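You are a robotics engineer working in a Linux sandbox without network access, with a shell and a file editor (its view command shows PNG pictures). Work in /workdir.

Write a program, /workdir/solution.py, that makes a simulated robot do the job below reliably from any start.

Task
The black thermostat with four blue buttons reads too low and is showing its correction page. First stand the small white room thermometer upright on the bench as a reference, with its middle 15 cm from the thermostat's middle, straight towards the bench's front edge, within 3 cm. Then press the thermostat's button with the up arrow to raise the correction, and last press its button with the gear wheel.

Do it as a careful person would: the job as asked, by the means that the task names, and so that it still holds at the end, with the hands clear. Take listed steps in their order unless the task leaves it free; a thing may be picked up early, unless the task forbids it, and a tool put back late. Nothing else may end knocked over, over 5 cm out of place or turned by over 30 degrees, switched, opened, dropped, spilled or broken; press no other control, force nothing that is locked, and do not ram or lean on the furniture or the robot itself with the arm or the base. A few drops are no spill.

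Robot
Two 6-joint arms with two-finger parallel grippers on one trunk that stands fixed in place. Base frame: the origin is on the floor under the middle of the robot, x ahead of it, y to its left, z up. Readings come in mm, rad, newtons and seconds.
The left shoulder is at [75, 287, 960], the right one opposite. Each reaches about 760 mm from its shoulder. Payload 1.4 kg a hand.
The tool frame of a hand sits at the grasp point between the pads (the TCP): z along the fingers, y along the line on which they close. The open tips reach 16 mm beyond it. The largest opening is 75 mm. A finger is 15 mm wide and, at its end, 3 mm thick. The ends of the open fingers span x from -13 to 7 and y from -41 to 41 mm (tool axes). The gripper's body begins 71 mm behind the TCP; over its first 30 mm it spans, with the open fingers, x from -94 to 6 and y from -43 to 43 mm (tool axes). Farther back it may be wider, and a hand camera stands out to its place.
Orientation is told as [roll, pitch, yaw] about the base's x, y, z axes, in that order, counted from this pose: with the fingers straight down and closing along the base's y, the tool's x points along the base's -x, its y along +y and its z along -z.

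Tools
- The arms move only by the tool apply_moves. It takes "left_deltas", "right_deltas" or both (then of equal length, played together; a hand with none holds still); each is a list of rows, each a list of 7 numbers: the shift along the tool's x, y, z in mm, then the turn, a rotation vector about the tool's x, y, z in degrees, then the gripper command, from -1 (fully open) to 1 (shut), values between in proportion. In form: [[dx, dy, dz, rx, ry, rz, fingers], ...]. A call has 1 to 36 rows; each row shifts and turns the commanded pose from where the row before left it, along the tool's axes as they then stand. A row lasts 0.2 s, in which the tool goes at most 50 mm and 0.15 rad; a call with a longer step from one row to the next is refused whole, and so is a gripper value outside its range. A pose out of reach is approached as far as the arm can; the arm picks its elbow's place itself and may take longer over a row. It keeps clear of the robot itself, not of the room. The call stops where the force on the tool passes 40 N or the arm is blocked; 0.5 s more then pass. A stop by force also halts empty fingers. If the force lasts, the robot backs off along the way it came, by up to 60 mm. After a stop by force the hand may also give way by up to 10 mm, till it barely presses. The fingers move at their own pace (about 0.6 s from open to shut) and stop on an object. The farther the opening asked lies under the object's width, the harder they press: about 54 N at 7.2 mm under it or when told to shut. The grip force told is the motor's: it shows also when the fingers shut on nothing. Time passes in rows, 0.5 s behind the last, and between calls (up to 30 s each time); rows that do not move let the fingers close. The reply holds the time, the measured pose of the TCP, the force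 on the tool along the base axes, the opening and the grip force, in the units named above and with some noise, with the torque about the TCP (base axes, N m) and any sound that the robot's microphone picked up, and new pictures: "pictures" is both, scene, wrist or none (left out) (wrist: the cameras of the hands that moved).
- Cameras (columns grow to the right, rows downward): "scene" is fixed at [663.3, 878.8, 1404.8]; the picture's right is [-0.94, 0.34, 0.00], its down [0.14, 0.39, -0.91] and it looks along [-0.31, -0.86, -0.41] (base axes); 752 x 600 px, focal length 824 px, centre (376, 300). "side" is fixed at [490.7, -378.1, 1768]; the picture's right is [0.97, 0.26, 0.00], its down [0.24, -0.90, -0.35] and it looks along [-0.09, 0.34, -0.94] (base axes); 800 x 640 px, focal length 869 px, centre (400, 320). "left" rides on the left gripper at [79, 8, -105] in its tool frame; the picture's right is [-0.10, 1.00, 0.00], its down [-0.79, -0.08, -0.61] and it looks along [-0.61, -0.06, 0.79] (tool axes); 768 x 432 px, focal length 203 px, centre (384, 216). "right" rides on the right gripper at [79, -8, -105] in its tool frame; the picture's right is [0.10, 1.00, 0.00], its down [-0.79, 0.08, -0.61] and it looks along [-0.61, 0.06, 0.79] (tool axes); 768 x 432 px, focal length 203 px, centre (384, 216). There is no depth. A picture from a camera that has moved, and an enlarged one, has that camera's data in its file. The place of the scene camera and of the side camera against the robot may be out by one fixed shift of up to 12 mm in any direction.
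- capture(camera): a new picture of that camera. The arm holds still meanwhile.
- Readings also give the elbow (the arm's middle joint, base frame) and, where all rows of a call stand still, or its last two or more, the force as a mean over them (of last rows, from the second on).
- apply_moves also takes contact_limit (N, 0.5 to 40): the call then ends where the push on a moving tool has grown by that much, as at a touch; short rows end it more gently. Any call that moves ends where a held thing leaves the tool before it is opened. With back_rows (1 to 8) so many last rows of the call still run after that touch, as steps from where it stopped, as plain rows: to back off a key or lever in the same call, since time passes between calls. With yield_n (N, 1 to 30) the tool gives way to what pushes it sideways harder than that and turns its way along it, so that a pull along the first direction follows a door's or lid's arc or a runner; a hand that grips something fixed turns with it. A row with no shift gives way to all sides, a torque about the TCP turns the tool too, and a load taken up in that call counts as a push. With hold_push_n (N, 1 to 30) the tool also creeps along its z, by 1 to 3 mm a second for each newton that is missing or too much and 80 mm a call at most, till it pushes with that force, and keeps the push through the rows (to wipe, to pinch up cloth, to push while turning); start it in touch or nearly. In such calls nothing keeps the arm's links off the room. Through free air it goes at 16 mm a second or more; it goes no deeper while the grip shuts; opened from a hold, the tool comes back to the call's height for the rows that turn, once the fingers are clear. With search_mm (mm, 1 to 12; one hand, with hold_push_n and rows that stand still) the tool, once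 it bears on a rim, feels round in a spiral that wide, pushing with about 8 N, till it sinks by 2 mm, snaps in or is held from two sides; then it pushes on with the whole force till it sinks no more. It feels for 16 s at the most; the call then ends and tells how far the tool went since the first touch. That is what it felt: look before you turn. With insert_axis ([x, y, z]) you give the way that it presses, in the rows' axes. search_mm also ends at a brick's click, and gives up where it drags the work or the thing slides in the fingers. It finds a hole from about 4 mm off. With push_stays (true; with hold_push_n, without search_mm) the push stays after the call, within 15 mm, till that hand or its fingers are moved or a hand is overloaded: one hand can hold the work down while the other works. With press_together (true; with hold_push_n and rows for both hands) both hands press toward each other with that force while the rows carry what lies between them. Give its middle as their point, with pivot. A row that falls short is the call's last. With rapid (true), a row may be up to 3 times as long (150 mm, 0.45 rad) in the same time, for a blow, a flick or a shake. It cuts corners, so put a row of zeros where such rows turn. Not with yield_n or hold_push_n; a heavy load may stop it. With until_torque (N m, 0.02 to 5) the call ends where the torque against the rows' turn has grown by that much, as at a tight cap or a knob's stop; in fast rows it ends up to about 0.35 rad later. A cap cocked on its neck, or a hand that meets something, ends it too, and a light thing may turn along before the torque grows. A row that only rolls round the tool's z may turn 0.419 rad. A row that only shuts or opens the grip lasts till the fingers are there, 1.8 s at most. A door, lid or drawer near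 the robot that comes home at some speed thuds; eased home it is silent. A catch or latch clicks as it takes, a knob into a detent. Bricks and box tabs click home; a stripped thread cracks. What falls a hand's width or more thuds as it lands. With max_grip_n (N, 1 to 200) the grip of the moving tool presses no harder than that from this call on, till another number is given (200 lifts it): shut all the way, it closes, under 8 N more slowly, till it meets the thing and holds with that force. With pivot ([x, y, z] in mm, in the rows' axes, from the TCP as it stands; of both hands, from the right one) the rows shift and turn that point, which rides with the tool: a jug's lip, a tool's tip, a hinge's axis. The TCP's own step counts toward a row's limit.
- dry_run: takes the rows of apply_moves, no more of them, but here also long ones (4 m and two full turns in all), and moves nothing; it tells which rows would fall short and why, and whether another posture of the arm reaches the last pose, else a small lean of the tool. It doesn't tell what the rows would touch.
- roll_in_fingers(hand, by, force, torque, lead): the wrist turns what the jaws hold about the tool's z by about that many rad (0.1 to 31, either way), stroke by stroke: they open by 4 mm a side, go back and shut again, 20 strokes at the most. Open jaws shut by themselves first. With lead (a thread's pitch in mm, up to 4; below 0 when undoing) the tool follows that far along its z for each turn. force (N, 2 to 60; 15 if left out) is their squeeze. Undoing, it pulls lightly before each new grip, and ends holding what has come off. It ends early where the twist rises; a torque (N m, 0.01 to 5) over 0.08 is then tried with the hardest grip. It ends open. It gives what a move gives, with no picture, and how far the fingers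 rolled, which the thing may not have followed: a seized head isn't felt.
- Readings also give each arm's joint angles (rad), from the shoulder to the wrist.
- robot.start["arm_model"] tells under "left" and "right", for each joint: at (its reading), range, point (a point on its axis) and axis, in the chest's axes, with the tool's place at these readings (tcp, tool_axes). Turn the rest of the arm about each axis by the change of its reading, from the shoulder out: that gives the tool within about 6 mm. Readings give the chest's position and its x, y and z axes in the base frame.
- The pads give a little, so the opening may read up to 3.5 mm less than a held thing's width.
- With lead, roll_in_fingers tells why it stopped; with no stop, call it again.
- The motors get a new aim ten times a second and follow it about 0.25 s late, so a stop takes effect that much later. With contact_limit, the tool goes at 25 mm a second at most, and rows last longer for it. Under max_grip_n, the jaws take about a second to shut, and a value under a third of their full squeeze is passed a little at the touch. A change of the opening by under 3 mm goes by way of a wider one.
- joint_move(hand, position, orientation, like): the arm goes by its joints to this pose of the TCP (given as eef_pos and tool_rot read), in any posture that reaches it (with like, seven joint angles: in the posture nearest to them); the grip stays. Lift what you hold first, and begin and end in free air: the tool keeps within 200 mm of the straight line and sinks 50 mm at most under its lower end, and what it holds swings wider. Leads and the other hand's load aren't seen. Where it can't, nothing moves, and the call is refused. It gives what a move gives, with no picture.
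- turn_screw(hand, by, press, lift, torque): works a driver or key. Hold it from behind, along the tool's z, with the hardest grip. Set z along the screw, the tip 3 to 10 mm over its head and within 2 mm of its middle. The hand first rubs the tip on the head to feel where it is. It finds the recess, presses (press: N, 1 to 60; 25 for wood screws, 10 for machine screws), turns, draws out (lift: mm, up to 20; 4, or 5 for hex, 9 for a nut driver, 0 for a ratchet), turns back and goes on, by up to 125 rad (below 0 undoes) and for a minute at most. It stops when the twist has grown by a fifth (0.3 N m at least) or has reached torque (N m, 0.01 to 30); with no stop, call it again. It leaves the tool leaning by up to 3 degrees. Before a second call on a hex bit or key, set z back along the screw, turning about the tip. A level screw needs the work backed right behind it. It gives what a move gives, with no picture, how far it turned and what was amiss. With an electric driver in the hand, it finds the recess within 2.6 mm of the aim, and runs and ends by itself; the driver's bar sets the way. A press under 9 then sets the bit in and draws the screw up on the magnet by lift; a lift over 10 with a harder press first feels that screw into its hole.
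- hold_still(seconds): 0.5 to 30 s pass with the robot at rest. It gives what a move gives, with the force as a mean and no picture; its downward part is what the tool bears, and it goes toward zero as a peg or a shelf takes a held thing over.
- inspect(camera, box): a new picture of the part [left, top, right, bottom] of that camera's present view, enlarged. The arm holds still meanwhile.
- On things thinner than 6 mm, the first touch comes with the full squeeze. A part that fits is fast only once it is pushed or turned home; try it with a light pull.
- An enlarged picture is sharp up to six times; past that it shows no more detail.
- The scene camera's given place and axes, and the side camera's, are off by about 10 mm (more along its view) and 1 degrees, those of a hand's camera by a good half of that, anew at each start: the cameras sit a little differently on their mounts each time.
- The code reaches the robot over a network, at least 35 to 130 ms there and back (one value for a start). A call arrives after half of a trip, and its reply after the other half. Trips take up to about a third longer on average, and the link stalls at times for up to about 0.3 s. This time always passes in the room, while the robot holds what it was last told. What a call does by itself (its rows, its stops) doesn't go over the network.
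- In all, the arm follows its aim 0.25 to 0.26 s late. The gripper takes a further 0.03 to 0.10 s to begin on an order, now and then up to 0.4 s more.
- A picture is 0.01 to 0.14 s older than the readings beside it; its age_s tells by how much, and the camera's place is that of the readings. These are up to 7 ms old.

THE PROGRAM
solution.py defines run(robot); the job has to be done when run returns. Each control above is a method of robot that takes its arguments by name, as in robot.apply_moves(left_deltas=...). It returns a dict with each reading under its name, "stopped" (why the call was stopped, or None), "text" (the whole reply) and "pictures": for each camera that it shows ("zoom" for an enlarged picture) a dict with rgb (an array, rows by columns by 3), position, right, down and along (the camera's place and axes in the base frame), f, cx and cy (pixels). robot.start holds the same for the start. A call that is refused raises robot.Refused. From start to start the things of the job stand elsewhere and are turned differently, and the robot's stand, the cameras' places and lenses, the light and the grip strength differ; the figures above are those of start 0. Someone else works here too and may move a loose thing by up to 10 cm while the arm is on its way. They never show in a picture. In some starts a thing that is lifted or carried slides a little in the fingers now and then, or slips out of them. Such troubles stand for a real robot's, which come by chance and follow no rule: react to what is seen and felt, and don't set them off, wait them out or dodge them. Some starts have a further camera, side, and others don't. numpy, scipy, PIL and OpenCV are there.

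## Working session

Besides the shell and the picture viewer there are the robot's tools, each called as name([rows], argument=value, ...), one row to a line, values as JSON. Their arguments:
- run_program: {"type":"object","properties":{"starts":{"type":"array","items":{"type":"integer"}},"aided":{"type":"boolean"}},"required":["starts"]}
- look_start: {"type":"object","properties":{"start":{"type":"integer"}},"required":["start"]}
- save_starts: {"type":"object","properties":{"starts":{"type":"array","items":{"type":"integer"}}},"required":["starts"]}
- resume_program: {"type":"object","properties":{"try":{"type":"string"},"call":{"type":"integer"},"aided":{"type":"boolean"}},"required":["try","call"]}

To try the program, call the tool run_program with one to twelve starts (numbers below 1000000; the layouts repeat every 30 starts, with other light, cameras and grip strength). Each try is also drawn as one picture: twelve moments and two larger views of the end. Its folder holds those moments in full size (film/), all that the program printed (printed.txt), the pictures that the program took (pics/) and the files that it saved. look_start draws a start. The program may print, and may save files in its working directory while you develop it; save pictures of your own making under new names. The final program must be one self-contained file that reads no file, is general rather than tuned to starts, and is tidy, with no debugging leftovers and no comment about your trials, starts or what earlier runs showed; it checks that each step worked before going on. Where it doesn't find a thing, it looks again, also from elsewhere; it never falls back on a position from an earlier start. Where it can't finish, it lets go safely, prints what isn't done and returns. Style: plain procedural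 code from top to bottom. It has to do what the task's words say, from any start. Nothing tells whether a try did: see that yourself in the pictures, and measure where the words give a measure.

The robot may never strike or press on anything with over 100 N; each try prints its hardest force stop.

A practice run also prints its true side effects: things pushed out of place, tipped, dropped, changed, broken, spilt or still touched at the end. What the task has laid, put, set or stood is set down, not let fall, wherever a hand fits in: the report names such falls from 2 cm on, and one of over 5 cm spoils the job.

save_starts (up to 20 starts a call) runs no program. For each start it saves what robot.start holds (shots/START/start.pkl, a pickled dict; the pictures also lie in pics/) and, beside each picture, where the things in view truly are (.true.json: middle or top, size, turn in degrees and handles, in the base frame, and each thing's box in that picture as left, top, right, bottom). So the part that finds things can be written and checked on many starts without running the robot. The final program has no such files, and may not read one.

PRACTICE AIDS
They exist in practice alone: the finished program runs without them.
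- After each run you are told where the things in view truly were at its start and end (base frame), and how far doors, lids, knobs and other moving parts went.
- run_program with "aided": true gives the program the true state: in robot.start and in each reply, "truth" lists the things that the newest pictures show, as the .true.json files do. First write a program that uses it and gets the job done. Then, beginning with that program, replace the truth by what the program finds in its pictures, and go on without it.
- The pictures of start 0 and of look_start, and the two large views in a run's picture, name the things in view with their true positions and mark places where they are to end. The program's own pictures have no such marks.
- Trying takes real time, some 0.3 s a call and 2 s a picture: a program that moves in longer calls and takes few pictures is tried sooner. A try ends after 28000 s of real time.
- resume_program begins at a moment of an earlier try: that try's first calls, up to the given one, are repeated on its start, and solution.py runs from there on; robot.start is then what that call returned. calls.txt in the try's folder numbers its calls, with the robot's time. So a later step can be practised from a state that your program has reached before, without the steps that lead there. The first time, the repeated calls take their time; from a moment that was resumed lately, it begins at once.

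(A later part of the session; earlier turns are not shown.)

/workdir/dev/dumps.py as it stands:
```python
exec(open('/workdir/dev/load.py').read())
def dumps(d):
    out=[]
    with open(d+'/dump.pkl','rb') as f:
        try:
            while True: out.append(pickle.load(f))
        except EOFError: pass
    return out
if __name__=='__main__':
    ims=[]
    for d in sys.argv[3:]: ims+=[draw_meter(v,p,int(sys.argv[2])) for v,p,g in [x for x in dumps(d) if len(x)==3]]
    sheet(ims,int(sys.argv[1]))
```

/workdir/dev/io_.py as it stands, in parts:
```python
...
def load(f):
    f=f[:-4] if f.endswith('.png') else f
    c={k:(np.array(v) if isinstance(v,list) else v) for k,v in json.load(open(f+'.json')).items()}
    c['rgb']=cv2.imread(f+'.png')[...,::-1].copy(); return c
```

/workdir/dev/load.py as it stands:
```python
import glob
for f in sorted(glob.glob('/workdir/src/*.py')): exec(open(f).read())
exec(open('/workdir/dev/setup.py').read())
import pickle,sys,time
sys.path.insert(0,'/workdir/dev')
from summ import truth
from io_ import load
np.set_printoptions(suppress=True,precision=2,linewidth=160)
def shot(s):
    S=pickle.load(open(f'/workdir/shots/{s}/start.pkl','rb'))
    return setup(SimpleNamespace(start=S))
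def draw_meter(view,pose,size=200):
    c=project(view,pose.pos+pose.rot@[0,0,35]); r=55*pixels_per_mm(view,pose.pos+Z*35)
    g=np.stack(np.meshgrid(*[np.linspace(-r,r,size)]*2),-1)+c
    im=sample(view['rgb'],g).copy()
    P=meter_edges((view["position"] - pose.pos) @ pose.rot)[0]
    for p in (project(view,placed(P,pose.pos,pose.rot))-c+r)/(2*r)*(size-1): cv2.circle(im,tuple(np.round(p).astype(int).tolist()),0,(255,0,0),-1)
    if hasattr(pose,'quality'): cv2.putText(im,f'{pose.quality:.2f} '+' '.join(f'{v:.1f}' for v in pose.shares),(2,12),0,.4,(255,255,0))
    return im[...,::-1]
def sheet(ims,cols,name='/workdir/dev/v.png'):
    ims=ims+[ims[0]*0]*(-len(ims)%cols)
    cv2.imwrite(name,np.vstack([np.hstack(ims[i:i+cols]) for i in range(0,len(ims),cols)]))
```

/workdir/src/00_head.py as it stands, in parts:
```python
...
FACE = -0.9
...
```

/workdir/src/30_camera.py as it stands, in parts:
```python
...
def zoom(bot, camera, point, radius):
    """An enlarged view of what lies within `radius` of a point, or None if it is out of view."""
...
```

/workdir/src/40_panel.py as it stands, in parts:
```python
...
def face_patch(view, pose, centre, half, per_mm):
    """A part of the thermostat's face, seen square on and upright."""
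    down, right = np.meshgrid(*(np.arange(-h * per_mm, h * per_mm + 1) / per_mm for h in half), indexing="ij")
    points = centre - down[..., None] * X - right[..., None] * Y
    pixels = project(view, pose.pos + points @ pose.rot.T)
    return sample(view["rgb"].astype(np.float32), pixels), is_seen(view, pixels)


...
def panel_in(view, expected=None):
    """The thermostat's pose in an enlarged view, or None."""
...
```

```bash
cd /workdir; grep -v -E "^  panel|bend" runs/010_start0/log.txt | cut -c1-130
```

```text
PANEL side [562.58  96.48 849.76] [ 3.46  2.54 -1.74] goal [411.42  99.2  792.76]
  meter 0.97 [1.   1.   0.87] [ 512.07 -265.    781.41] [  1.07   0.47 129.14] [np.float32(0.93)]
  carry left -inf [   0.  -40. -160.] -1.0 8.0
  carry right 1.31 [ 0. 30. 80.] 0.35 26.0
  offset right [-6.49 -2.55  3.3 ] 0.09
  offset right [-6.49 -2.55  3.3 ] 0.09
  view right 1.0 [ 0.25  0.51 -0.82] 0.26 [406.77  70.06 996.17]
PANEL side [562.58  96.47 849.76] [ 3.46  2.55 -1.74] goal [411.42  99.2  792.76]
PANEL right [567.51 108.08 865.95] [ 3.46  2.55 -1.74] goal [416.35 110.81 808.95]
  meter 0.42 [0.63 0.33 0.1 ] [489.08 116.99 784.55] [ 1.09  1.67 59.3 ] [np.float32(0.3)]
  view right 1.0 [ 0.38  0.16 -0.91] 0.32 [ 491.85 -252.51  941.34]
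  meter 1.0 [1. 1. 1.] [ 514.16 -261.62  797.6 ] [  5.57  -0.66 129.88] [np.float32(0.74)]
  carry left -inf [   0.  -40. -160.] -1.0 8.0
  carry right 1.61 [ 0. 40. 80.] 0.35 25.0
  meter 0.58 [0.61 0.46 0.73] [ 516.8  -250.26  810.25] [ -1.88   3.39 143.12] [0]
  meter 0.98 [1.   0.96 1.  ] [ 519.78 -267.54  806.16] [ -0.73   8.53 129.57] [0]
  round 40 [-14.58  10.62 -59.53] [-6.08 -6.81  0.39]
  meter 0.94 [1.   0.87 0.97] [ 509.48 -260.04  803.55] [  0.19   0.31 129.15] [0]
  round 0 [-14.18   0.3  -35.53] [-0.05  0.19 -0.67]
  meter 0.96 [0.   0.96 0.97] [ 509.88 -259.8   803.15] [ -0.07  -2.58 129.08] [0]
  round 0 [-2.  -1.1 -1.9] [2.31 1.55 0.18]
  gripped 21.4 21.5 [ 507.9 -260.8  838.3]
  way [ 1.4 -0.1 26.5] 21.4 True
  way [ 2.27 -2.27 24.6 ] 21.4 True
  way [ 0.74  1.17 26.  ] 21.4 True
  way [ 0.51 -2.1  22.6 ] 21.4 True
  way [-0.52  0.13 25.6 ] 21.4 True
  way [-3.55 -2.23 28.3 ] 21.4 True
  way [ 1.62  0.4  25.2 ] 21.4 True
  way [-0.81 -1.57 23.1 ] 21.4 True
  way [-0.14  1.97 25.7 ] 21.4 True
  way [ 2.72  1.   24.7 ] 21.4 True
   down [ 2.12  2.8  25.3 ] 1 [0.4 0.5 1.1]
   down [ 0.02  0.4  20.2 ] 0 [1.2 1.2 0.8]
   down [ 0.92  1.5  20.4 ] 1 [-0.3  0.3  1.8]
   down [-0.08  0.2  16.7 ] 0 [-0.5 -0.5  1.4]
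   down [-0.28 -0.1  13.5 ] 0 [0.2 1.  1.5]
   down [-0.08  0.3  11.  ] 0 [-1.2 -0.8  1.1]
   down [0.42 0.2  8.1 ] 0 [-0.1  0.2  1.1]
   down [0.32 0.6  6.3 ] 0 [-0.2  0.6  2.5]
   down [1.12 1.8  6.7 ] 1 [1.1 0.3 3. ]
   down [2.32 3.   6.5 ] 2 [ 0.1 -0.1  3.1]
   down [3.42 4.   6.2 ] 3 [-0.2  1.   5.2]
  carry left 1.93 [ 0. 10.  0.] 0.35 28.0
  carry right 1.85 [ 0. 30.  0.] 0.31 26.0
  offset left [-7.38 -3.1   0.77] 0.26
  offset left [-7.38 -3.1   0.77] 0.26
  view left 1.0 [ 0.31 -0.23 -0.92] 0.41 [ 413.89   85.59 1009.35]
PANEL side [562.58  96.49 849.73] [ 3.46  2.55 -1.74] goal [411.42  99.21 792.73]
PANEL left [563.96  96.94 857.09] [ 3.46  2.55 -1.74] goal [412.81  99.66 800.09]
  meter 1.0 [1. 1. 1.] [418.59 102.73 797.07] [ 0.44 -0.1  30.28] [np.float32(0.92)]
MISS [ 6.3   1.48 -3.11]
  plan left 1.05 [0.25 0.41 0.88] 0.63 0.31 16.0
  plan right 0.8 [0.32 0.7  0.64] 0.44 0.31 10.0
  view left 1.0 [ 0.31 -0.24 -0.92] 0.42 [ 409.74   75.81 1000.49]
PANEL side [562.58  96.51 849.69] [ 3.47  2.52 -1.75] goal [411.44  99.24 792.69]
PANEL left [563.9   96.77 857.26] [ 3.47  2.52 -1.75] goal [412.76  99.5  800.26]
  plan left 1.05 [0.25 0.41 0.88] 0.63 0.31 16.0
PANEL left [561.6  105.6  856.52] [ 3.47  2.52 -1.75] goal [410.46 108.33 799.52]
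   off [  1.59 -13.13  49.5 ] [-1.79  2.91  0.6 ]
   off [ 4.99  0.09 34.83] [ 0.12  1.06 -0.53]
   off [ 0.26  0.4  15.76] [-0.08 -0.27 -0.18]
   off [ 1.43  0.01 14.67] [ 0.01 -0.01 -0.21]
   off [-1.01  0.52  6.23] [-0.19 -0.4  -0.22]
   off [-0.99  0.55  6.18] [-0.19 -0.4  -0.17]
   off [-0.93  0.51  4.99] [-0.19 -0.58 -0.22]
PRESS up 4.988419988496411 0
  changed 334
  plan left 1.04 [ 0.25 -0.45  0.86] 0.63 0.3 15.0
  plan right 0.78 [ 0.3  -0.62  0.72] 0.42 0.29 12.0
  plan left 1.04 [ 0.25 -0.45  0.86] 0.63 0.3 15.0
PANEL left [560.78  93.62 858.91] [ 3.47  2.52 -1.75] goal [409.64  96.35 801.91]
   off [ 1.15 13.13 47.31] [-3.06  2.82 -1.83]
   off [-0.95 -1.49 40.08] [0.43 1.1  0.  ]
   off [ 0.2  -2.53 23.45] [0.22 0.04 0.25]
   off [-0.16 -1.22 13.16] [ 0.06 -0.33  0.18]
   off [ 0.38 -0.37 10.13] [ 0.13 -0.24  0.15]
   off [-0.21  0.75  6.49] [-0.01 -0.42  0.09]
  !! 151.9 heard: click
PRESS gear 6.49187162101517 1
  changed 549
```

View /workdir/runs/010_start0/film.png

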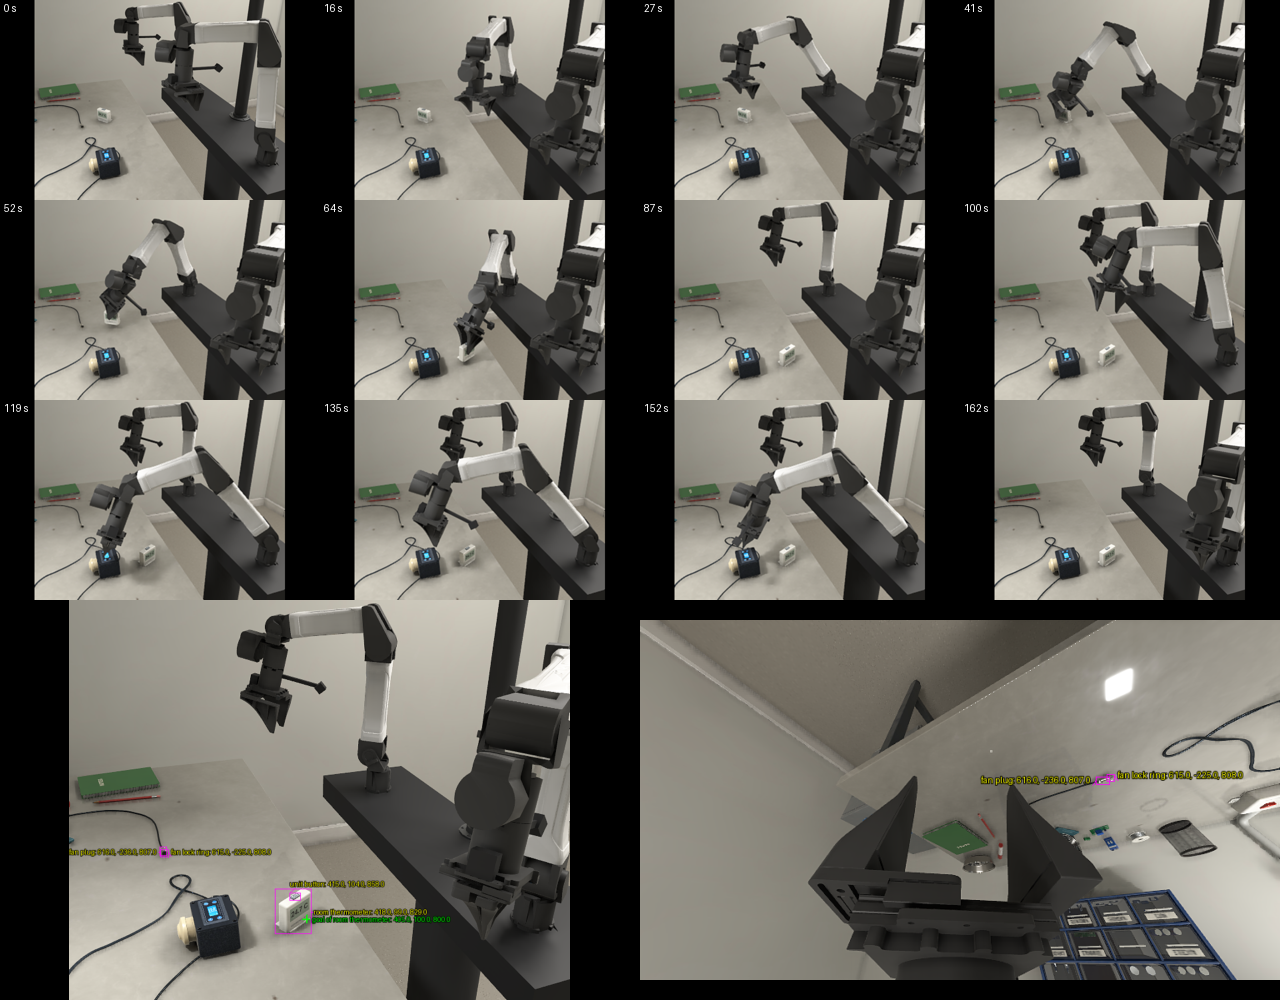

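```bash
cd /workdir; cat > dev/disp.py <<'E'
exec(open('/workdir/dev/dumps.py').read().split("if __name__")[0])
note=lambda *a:None
rows=[]
for d in sys.argv[1:]:
    D=[x for x in dumps(d) if len(x)==2]
    ims=[np.vstack([p[...,::-1],np.repeat(np.clip(np.nan_to_num(l,nan=.5),0,1)[...,None]*255,3,2)]).astype(np.uint8) for l,p in D][:12]
    last=np.zeros((130,101,3),np.uint8)
    for k,f in enumerate(sorted(glob.glob(d+'/pics/*zoom.png'))[-2:]):
        v=load(f); v['hidden']=np.zeros(v['rgb'].shape[:2],np.uint8); p=panel_in(v)
        if p: last[65*k:65*k+65]=face_patch(v,p,FACE*Z,(6.4,10),5)[0][...,::-1]
    cv2.putText(last,d.split('start')[1],(0,10),0,.4,(0,0,255))
    rows.append(np.hstack([last]+ims+[last*0]*(12-len(ims))))
cv2.imwrite('/workdir/dev/v.png',np.vstack(rows))
E
python3 dev/disp.py runs/010_start0 runs/010_start13; grep -v -E "^  panel|bend|down|way" runs/010_start13/log.txt | cut -c1-130 | tail -n +5
```

```text
  offset left [-3.47 -0.49  1.05] 0.32
  offset left [-3.49 -0.5   1.08] 0.32
  view left 1.0 [ 0.47 -0.27 -0.84] 0.37 [504.6   63.23 972.81]
PANEL side [684.15  82.36 838.68] [ 2.34  2.43 -5.34] goal [533.17  84.6  781.68]
PANEL left [680.83  73.36 861.22] [ 2.34  2.43 -5.34] goal [529.85  75.6  804.22]
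  meter 0.48 [0.55 0.5  0.33] [586.94  63.28 811.75] [ -2.7    2.71 104.96] [np.float32(0.26)]
  view left 1.0 [ 0.61 -0.54 -0.57] 0.43 [475.2  -79.84 919.99]
  meter 0.96 [1.   1.   0.82] [ 516.63 -129.83  814.93] [  2.38  -1.66 128.74] [np.float32(0.95)]
  carry left 1.38 [ 0. 50.  0.] 0.35 14.0
  carry right 0.67 [ 0. 40. 80.] 0.24 25.0
  meter 0.99 [0.97 1.   1.  ] [ 536.01 -134.11  815.  ] [ -0.09   2.88 127.34] [0]
  round 40 [-36.75  -9.98 -68.5 ] [-2.04 -1.7  -1.25]
  meter 0.94 [0.97 0.89 0.98] [ 530.13 -128.87  815.69] [ -0.8    0.73 126.49] [0]
  round 0 [-12.07   3.92 -33.12] [-0.12 -0.75 -0.82]
  meter 0.89 [0.   0.97 0.82] [ 531.18 -129.58  813.65] [ -2.2   -1.44 127.37] [0]
  round 0 [-4.15 -0.6  -2.11] [ 2.68 -1.49  0.96]
  gripped 21.6 21.8 [ 528.9 -131.4  853.6]
  carry left 2.02 [ 0. 30.  0.] 0.35 26.0
  carry right -inf [   0.  -40. -160.] -1.0 8.0
  view left 1.0 [ 0.46 -0.28 -0.84] 0.38 [500.92  55.57 995.4 ]
PANEL side [684.15  82.36 838.67] [ 2.35  2.43 -5.34] goal [533.17  84.61 781.67]
PANEL left [680.73  73.84 863.15] [ 2.35  2.43 -5.34] goal [529.75  76.09 806.15]
  meter 1.0 [1. 1. 1.] [531.39  70.35 804.92] [  0.68  -1.37 129.97] [np.float32(0.97)]
MISS [ 6.51 -7.85 -0.57]
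  plan left 0.68 [0.25 0.77 0.59] 0.33 0.32 8.0
  plan right -inf [0.24 0.18 0.95] 0.68 -1.0 19.0
  view left 1.0 [ 0.46 -0.28 -0.84] 0.34 [500.83  55.99 997.33]
PANEL side [684.14  82.25 839.03] [ 2.26  2.59 -5.34] goal [533.08  84.46 782.03]
PANEL left [680.36  73.81 861.66] [ 2.26  2.59 -5.34] goal [529.3   76.02 804.66]
  plan left 0.69 [0.24 0.77 0.59] 0.34 0.32 8.0
PANEL left [688.02  86.24 873.69] [ 2.26  2.59 -5.34] goal [536.96  88.45 816.69]
   off [-10.45 -15.87  34.53] [-5.82 -3.53 -4.12]
   off [ 2.93 -1.42 28.44] [-0.14  0.2  -0.75]
   off [ 2.52  1.2  21.68] [ 0.23  0.62 -0.27]
   off [ 0.94  0.96 15.17] [ 0.24  0.27 -0.04]
   off [-1.44  1.28  8.97] [ 0.14 -0.06  0.02]
   off [-1.83  1.29  4.52] [ 0.04 -0.38  0.08]
   off [0.41 1.   7.99] [ 0.15 -0.    0.15]
PRESS up 7.988774689354842 0
  changed 0
  plan left 0.66 [0.34 0.71 0.61] 0.3 0.31 9.0
  plan right -inf [0.26 0.15 0.95] 0.67 -1.0 19.0
  plan left 0.67 [0.33 0.68 0.66] 0.36 0.26 10.0
PANEL left [687.09  82.95 873.6 ] [ 2.26  2.59 -5.34] goal [536.03  85.16 816.6 ]
   off [ 1.07  0.09 48.56] [ 0.18  0.37 -0.1 ]
   off [-1.41  0.58 28.57] [-0.11 -0.07 -0.13]
   off [-2.35  0.52 14.45] [-0.15 -0.23 -0.17]
   off [-2.59  0.39  4.18] [-0.31 -0.87 -0.13]
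   off [ 1.95 -0.43 12.47] [-0.12 -0.12 -0.14]
   off [ 2.08 -0.49 11.73] [-0.11 -0.07 -0.19]
   off [-1.25  0.01  2.82] [-0.29 -0.82 -0.23]
   off [-1.45  0.06  2.73] [-0.29 -0.82 -0.23]
   off [ 1.21 -0.37 10.66] [-0.17 -0.34 -0.21]
   off [ 1.27 -0.36 10.66] [-0.17 -0.34 -0.21]
   off [-0.66 -0.09  4.33] [-0.24 -0.6  -0.17]
PRESS up 4.333444008030815 0
  changed 363
  plan left 0.57 [0.38 0.72 0.59] 0.27 0.26 8.0
  plan right -inf [0.25 0.18 0.95] 0.68 -1.0 18.0
  plan left 0.57 [0.37 0.71 0.59] 0.27 0.26 8.0
PANEL left [686.54  81.58 876.32] [ 2.26  2.59 -5.34] goal [535.48  83.79 819.32]
   off [ 3.32  1.97 48.19] [ 0.52 -0.15 -0.03]
   off [-3.38 -0.77 16.81] [ 0.04 -0.71  0.49]
   off [-2.77 -0.91 17.72] [-0.01 -0.56  0.47]
   off [-0.47 -1.43  9.56] [-0.14 -0.8   0.44]
   off [ 1.07 -1.68 10.53] [-0.04 -0.36  0.46]
   off [ 1.75 -1.84  9.7 ] [ 0.01 -0.02  0.4 ]
   off [-1.33 -0.31  1.51] [-0.24 -0.75  0.38]
   off [-1.42  0.16  1.37] [-0.29 -0.85  0.35]
   off [-0.21 -0.02  6.66] [-0.19 -0.65  0.42]
PRESS gear 6.662566709520936 0
  changed 0
  plan left 0.58 [0.37 0.72 0.59] 0.27 0.27 8.0
  plan right -inf [0.25 0.19 0.95] 0.68 -1.0 18.0
  plan left 0.59 [0.37 0.72 0.59] 0.27 0.27 8.0
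PANEL left [687.07  83.32 877.28] [ 2.26  2.59 -5.34] goal [536.01  85.53 820.28]
   off [ 0.8   0.49 47.69] [-0.01 -0.22  0.67]
   off [-0.64  2.09 25.95] [ 0.01 -0.05  0.15]
   off [ 0.85  1.57 23.4 ] [0.26 0.69 0.05]
   off [ 0.08  1.18 18.3 ] [ 0.18  0.79 -0.1 ]
   off [ 0.86 -0.42 17.6 ] [ 0.25  0.93 -0.05]
   off [ 1.12 -0.71 14.31] [ 0.27  0.98 -0.03]
   off [-1.74 -0.16  5.45] [ 0.16  0.49 -0.02]
   off [-0.43 -0.56  7.22] [ 0.13  0.69 -0.08]
PRESS gear 7.218502179047311 0
  changed 0
  plan left 0.59 [0.37 0.72 0.59] 0.27 0.27 8.0
  plan right -inf [0.25 0.19 0.95] 0.68 -1.0 18.0
  plan left 0.59 [0.37 0.72 0.59] 0.27 0.27 8.0
PANEL left [686.33  82.84 877.44] [ 2.26  2.59 -5.34] goal [535.27  85.05 820.44]
   off [ 0.12 -0.39 49.7 ] [ 0.05  0.13 -0.38]
   off [ 2.51 -1.08 40.93] [ 0.49  1.25 -0.46]
   off [ 0.05 -1.38 30.5 ] [ 0.14  0.69 -0.09]
   off [-1.8  -0.88 15.78] [-0.28 -0.26  0.32]
   off [-0.75 -0.67 10.84] [-0.23 -0.16  0.36]
   off [-0.42 -0.68  8.27] [-0.23 -0.16  0.36]
PRESS gear 8.270187002100748 0
  changed 564
```

View /workdir/dev/v.png

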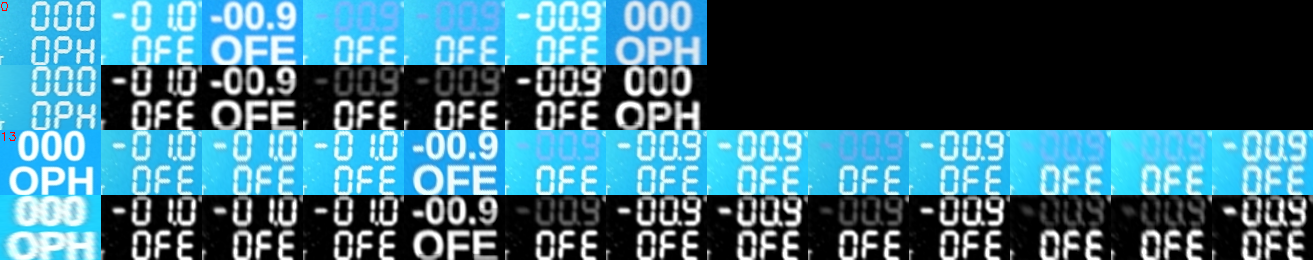

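```bash
cd /workdir; ls; wc -l src/*.py; cat dev/build.sh; cat src/00_head.py src/05_debug.py src/10_geom.py src/20_motion.py
```

```text
dev
pics
runs
shots
solution.py
src
start0
   50 src/00_head.py
    6 src/05_debug.py
  115 src/10_geom.py
  116 src/20_motion.py
  154 src/30_camera.py
  189 src/40_panel.py
  133 src/50_meter.py
  126 src/55_survey.py
  182 src/60_carry.py
  147 src/70_press.py
   28 src/90_run.py
 1246 total
#!/bin/bash
# build.sh [extra files]
cd /workdir; : > solution.py
for f in src/*.py "$@"; do cat $f >> solution.py; echo -e "\n" >> solution.py; done
python3 -c "import ast;ast.parse(open('solution.py').read())"
"""Stands the room thermometer 15 cm before the thermostat, then presses its up and gear buttons.

Both things are found by fitting their outlines to the pictures. The fixed cameras give a rough
place; every close move is steered by the camera on the hand. Lengths are in mm, angles in rad.
"""
import itertools
import time
from types import SimpleNamespace

import cv2
import numpy as np
from scipy.ndimage import gaussian_filter1d
from scipy.spatial.transform import Rotation

X, Y, Z = np.eye(3)
HANDS = ("left", "right")
TOOL_DOWN = np.diag([-1.0, 1.0, -1.0])
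JOINTS = [0, 1, 3, 4, 5, 6]
STRAIGHT_ELBOW = 0.5
OPEN, SHUT = -1.0, 1.0
STILL = np.zeros(6)

# Fingertips (tool frame): the rounded corner on the camera's side.
TIP = np.array([3.0, 0.0, 15.5])
TIP_INSET = 1.83
TIP_BULGE = 0.4

# Thermostat frame: origin between the buttons' tops, x up the display, y to its left, z up.
FACE = -0.9
PANEL_HEIGHT = 57.0
BUTTONS = {"up": np.array([7.6, 25.75, 0.0]), "down": np.array([-7.6, 25.75, 0.0]),
           "gear": np.array([7.6, -25.75, 0.0]), "power": np.array([-7.6, -25.75, 0.0])}
THERMOSTAT_MIDDLE = np.array([0.0, 1.0, -28.0])
THERMOSTAT_BOXES = [((-36, -47, -60), (36, 49, 0)), ((36, -22, -50), (64, 22, -8)), ((-24, -90, -38), (6, -47, -14))]

# Thermometer frame: origin on the bench under its key, x along its width, z up.
METER_HALF = np.array([33.0, 11.0])
METER_TOP = 58.0
METER_ROUND = 3.0
KEY_HALF = np.array([9.0, 5.0])
KEY_TOP = 61.0
METER_BOXES = [((-33, -11, 0), (33, 11, 61)), ((-28, -25, 0), (28, 25, 4))]
CELL = 1.5

TO_GOAL = -150.0 * X
GRIP_HEIGHT = 36.0
GRIP_FORCE = 25.0
CARRY_HEIGHT = 24.0
HOVER = 6.0
SAFE_HEIGHT = 100.0
import pickle  # DEBUG
np.set_printoptions(suppress=True, precision=2, linewidth=200)  # DEBUG
def note(*words): print(*words, file=open("log.txt", "a"))  # DEBUG
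def force(bot, hand): return np.array(bot.readings[hand + "_contact_force"], float)  # DEBUG
def ang(p): return Rotation.from_matrix(p.rot).as_euler("xyz", degrees=True)  # DEBUG
def dump(*things): pickle.dump(things, open("dump.pkl", "ab"))  # DEBUG
# ---------------------------------------------------------------- geometry

def unit(v):
    return v / np.maximum(np.linalg.norm(v, axis=-1, keepdims=True), 1e-12)


def turn(rotvec):
    return Rotation.from_rotvec(rotvec).as_matrix()


def turn_between(a, b):
    """The rotation vector, in the base frame, that takes orientation a to b."""
    return Rotation.from_matrix(b @ np.swapaxes(a, -1, -2)).as_rotvec()


def levelling(up):
    """The smallest rotation that makes the direction `up` vertical."""
    axis = np.cross(up, Z)
    return turn(unit(axis) * np.arctan2(np.linalg.norm(axis), up[2]))


def flat(v):
    return np.asarray(v, float) * [1, 1, 0]


def corners(xs, ys, zs):
    return np.array(list(itertools.product(xs, ys, zs)), float)


def grid(*axes):
    """All combinations of the given angles (degrees), one array (rad) for each."""
    return [np.radians(g.ravel()) for g in np.meshgrid(*axes, indexing="ij")]


def hand_parts(width):
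    """The hand as convex point sets in the tool frame: two fingers, then the body."""
    fingers = []
    for side in (-1, 1):
        inner = side * width / 2
        fingers.append(np.vstack([
            corners((-10, 4), (inner, inner + side * 2.5), (16,)),
            corners((-52, 6), (inner, inner + side * 11), (-26,)),
            corners((-94, 7), (inner, inner + side * 30), (-62,))]))
    return fingers + [corners((-94, 7), (-50, 50), (-62, -101))]


def hand_points(width):
    """Points on the hand and its camera, for clearance checks. The fingertips come first."""
    left, right, body = hand_parts(width)
    camera = corners((67, 91), (-20, 20), (-117, -93))
    ribs = [(f[i] + f[i + 4]) / 2 for f in (left, right) for i in range(8)]
    edges = [(a + b) / 2 for a, b in itertools.combinations(body, 2)]
    return np.vstack([left[:4], right[:4], left[4:], right[4:], ribs, body, edges, camera])


def placed(points, pos, rot):
    """Tool-frame points in the base frame, for one pose or many."""
    return np.asarray(pos)[..., None, :] + points @ np.swapaxes(rot, -1, -2)


def gap_to(points, pose, boxes):
    """The least distance from each set of points to the boxes that make up a thing."""
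    local = (points - pose.pos) @ pose.rot
    return np.min([np.linalg.norm(local - np.clip(local, *box), axis=-1).min(-1) for box in boxes], 0)


# ---------------------------------------------------------------- kinematics

def arm_model(start, hand):
    given = start["arm_model"][hand]
    chest, axes = np.array(start["chest position"]), np.array(start["chest axes"])
    return SimpleNamespace(
        at=np.array(given["at"])[JOINTS],
        limits=np.array(given["range"])[JOINTS],
        points=chest + np.array(given["point"])[JOINTS] @ axes,
        axes=unit(np.array(given["axis"])[JOINTS] @ axes),
        tcp=chest + np.array(given["tcp"]) @ axes,
        rot=Rotation.from_matrix((np.array(given["tool_axes"]) @ axes).T).as_matrix(),
        bend=np.eye(3))


def forward(arm, angles):
    """Tool positions and orientations, and the joints' points and axes, for rows of angles."""
    rot = np.tile(np.eye(3), (len(angles), 1, 1))
    shift = np.zeros((len(angles), 3))
    points, axes = [], []
    for i, (point, axis) in enumerate(zip(arm.points, arm.axes)):
        points.append(rot @ point + shift)
        axes.append(rot @ axis)
        rot = rot @ turn(np.outer(angles[:, i] - arm.at[i], axis))
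        shift = points[-1] - rot @ point
    return rot @ arm.tcp + shift, rot @ arm.rot @ arm.bend, np.stack(points, 1), np.stack(axes, 1)


def inverse(arm, pos, rot):
    """Joint angles for many tool poses, and the room left to the nearest limit (-1 out of reach).

    The elbow's room counts half, since a nearly straight elbow adds little reach.
    """
    pos, rot = np.reshape(pos, (-1, 3)), np.reshape(rot, (-1, 3, 3))
    low, high = arm.limits.T.copy()
    low[2] = STRAIGHT_ELBOW
    bearing = [np.arctan2(*(p - arm.points[0]).T[1::-1]) for p in (pos, arm.points[3])]
    angles = np.tile([0.0, 0.7, 1.3, 0.7, np.pi / 2, 0.0], (len(pos), 1))
    angles[:, 0] = arm.at[0] + (bearing[0] - bearing[1]) * arm.axes[0, 2]
    for _ in range(25):
        now, now_rot, points, axes = forward(arm, angles)
        error = np.hstack([(pos - now) / 200, turn_between(now_rot, rot)])
        jacobian = np.concatenate([np.cross(axes, now[:, None] - points) / 200, axes], 2)
        normal = jacobian @ jacobian.transpose(0, 2, 1) + 1e-3 * np.eye(6)
        step = np.linalg.solve(normal, jacobian @ error[..., None])[..., 0]
        step /= np.maximum(1, np.abs(step).max(1, keepdims=True) / 0.4)
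        angles = np.clip(angles + step, low, high)
    room = np.minimum((angles - low) * [1, 1, 0.5, 1, 1, 1], high - angles).min(1)
    return angles, np.where(np.linalg.norm(error, axis=1) < 5e-3, room, -1.0)
# ---------------------------------------------------------------- moving

def tool_pose(bot, hand):
    """The TCP as read, and the hand's orientation with the bend that the readings don't show."""
    rot = Rotation.from_euler("xyz", bot.readings[hand + "_tool_rot"]).as_matrix() @ TOOL_DOWN
    return np.array(bot.readings[hand + "_eef_pos"], float), rot @ bot.arms[hand].bend


def learn_bend(bot, hand, seen, correction):
    """Takes a turn that sets a seen thing right as the hand's bend; gives the thing's mended pose."""
    pos, rot = tool_pose(bot, hand)
    bend = bot.arms[hand].bend @ rot.T @ correction @ rot
    note("  bend", hand, Rotation.from_matrix(bend).as_rotvec(degrees=True))  # DEBUG
    if Rotation.from_matrix(bend).magnitude() > 0.21:
        return seen
    bot.arms[hand].bend = bend
    return SimpleNamespace(pos=pos + correction @ (seen.pos - pos), rot=correction @ seen.rot)


def play(bot, hand, rows, **options):
    """Plays rows of shift and turn with the hand's present grip; tells whether they all ran."""
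    rows = (np.reshape(rows, (-1, 3)) @ bot.arms[hand].bend.T).reshape(-1, 6).tolist()
    for first in range(0, len(rows), 36):
        part = [row + [bot.grip[hand]] for row in rows[first:first + 36]]
        reply = bot.robot.apply_moves(**{hand + "_deltas": part}, **options)
        bot.readings.update(reply)
        bot.clicks += "click" in reply["text"]
        for line in reply["text"].splitlines():  # DEBUG
            if not line.startswith(("left_", "right_", "t:", "chest")) and "joints allow" not in line: note("  !!", reply["t"], line)  # DEBUG
        if reply["stopped"] or "out of reach" in reply["text"]:
            return False
    return True


def rows_through(bot, hand, poses, step):
    """Rows that lead from the present pose through the given ones, `step` mm a row at most."""
    pos, rot = tool_pose(bot, hand)
    rows = []
    for next_pos, next_rot in poses:
        rotvec = rot.T @ turn_between(rot, next_rot)
        count = int(max(np.linalg.norm(next_pos - pos) / step, np.linalg.norm(rotvec) * 250 / step)) + 1
        for i in range(count):
            shift = (rot @ turn(rotvec * i / count)).T @ (next_pos - pos) / count
            rows.append(np.r_[shift, np.degrees(rotvec / count)])
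        pos, rot = next_pos, next_rot
    return rows


def go(bot, hand, poses, step):
    return play(bot, hand, rows_through(bot, hand, poses, step) + [STILL])


def move(bot, hand, pos, rot, via=(), step=25.0, within=6.0):
    """Goes along straight lines to a pose and trims what the soft joints leave over."""
    if inverse(bot.arms[hand], pos, rot)[1][0] <= 0:
        return False
    poses = [*via, (pos, rot)]
    for _ in range(4):
        if not go(bot, hand, poses, step):
            return False
        now, now_rot = tool_pose(bot, hand)
        if np.linalg.norm((now - pos) * [1, 1, 0.6]) < within and np.linalg.norm(turn_between(now_rot, rot)) < 0.04:
            return True
        poses = poses[-1:]
    return np.linalg.norm(now - pos) < within + 10


def rise(bot, hand, height):
    """Lifts the hand straight up, or up and back where the arm is too stretched for that."""
    pos, rot = tool_pose(bot, hand)
    ends = pos + height * Z + np.outer([0, 15, 30, 50], unit(flat(bot.arms[hand].points[0] - pos)))
    room = inverse(bot.arms[hand], ends, [rot] * len(ends))[1]
    return go(bot, hand, [(ends[np.minimum(room, 0.08).argmax()], rot)], 14.0)


def swing(bot, hand, pos, rot):
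    """Goes to a pose by turning the joints evenly, with the whole hand kept over the things."""
    arm = bot.arms[hand]
    now, now_rot = tool_pose(bot, hand)
    begin = np.array(bot.readings[hand + "_joint angles"])[JOINTS]
    end, room = inverse(arm, pos, rot)
    if room[0] <= 0:
        return False
    share = np.linspace(0, 1, int(np.abs(end - begin).max() / 0.1) + 2)[:, None]
    path, rots, _, _ = forward(arm, begin + share * (end - begin))
    path += (1 - share) * (now - path[0])
    lowest = placed(hand_points(bot.readings[hand + "_width"]), path, rots)[..., 2].min(1)
    path[:, 2] += np.maximum(0, bot.bench + SAFE_HEIGHT - lowest)
    return move(bot, hand, pos, rot, via=list(zip(path, rots)))


def set_grip(bot, hand, grip, **options):
    bot.grip[hand] = grip
    play(bot, hand, [STILL] * 3, **options)
    return bot.readings[hand + "_width"]


def leaning(bearing, lean, roll):
    """Orientations whose fingers lean from straight down towards a bearing, rolled about z."""
    parts = [np.multiply.outer(a, axis) for a, axis in ((bearing, Z), (lean, -Y), (roll, Z))]
    return turn(parts[0]) @ turn(parts[1]) @ TOOL_DOWN @ turn(parts[2])


def bearing_of(bot, hand, point):
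    offset = point - bot.arms[hand].points[0]
    return np.arctan2(offset[1], offset[0])


def park(bot, hand):
    """Draws a hand back beside its own shoulder, out of the way of the other and of the cameras."""
    shoulder = bot.arms[hand].points[0]
    bearing = np.sign(shoulder[1]) * 0.6
    pos = shoulder + turn(Z * bearing) @ [270, 0, 90]
    if np.linalg.norm(tool_pose(bot, hand)[0] - pos) < 60:
        return True
    return swing(bot, hand, pos, leaning(bearing, 0.2, 0.0))
```

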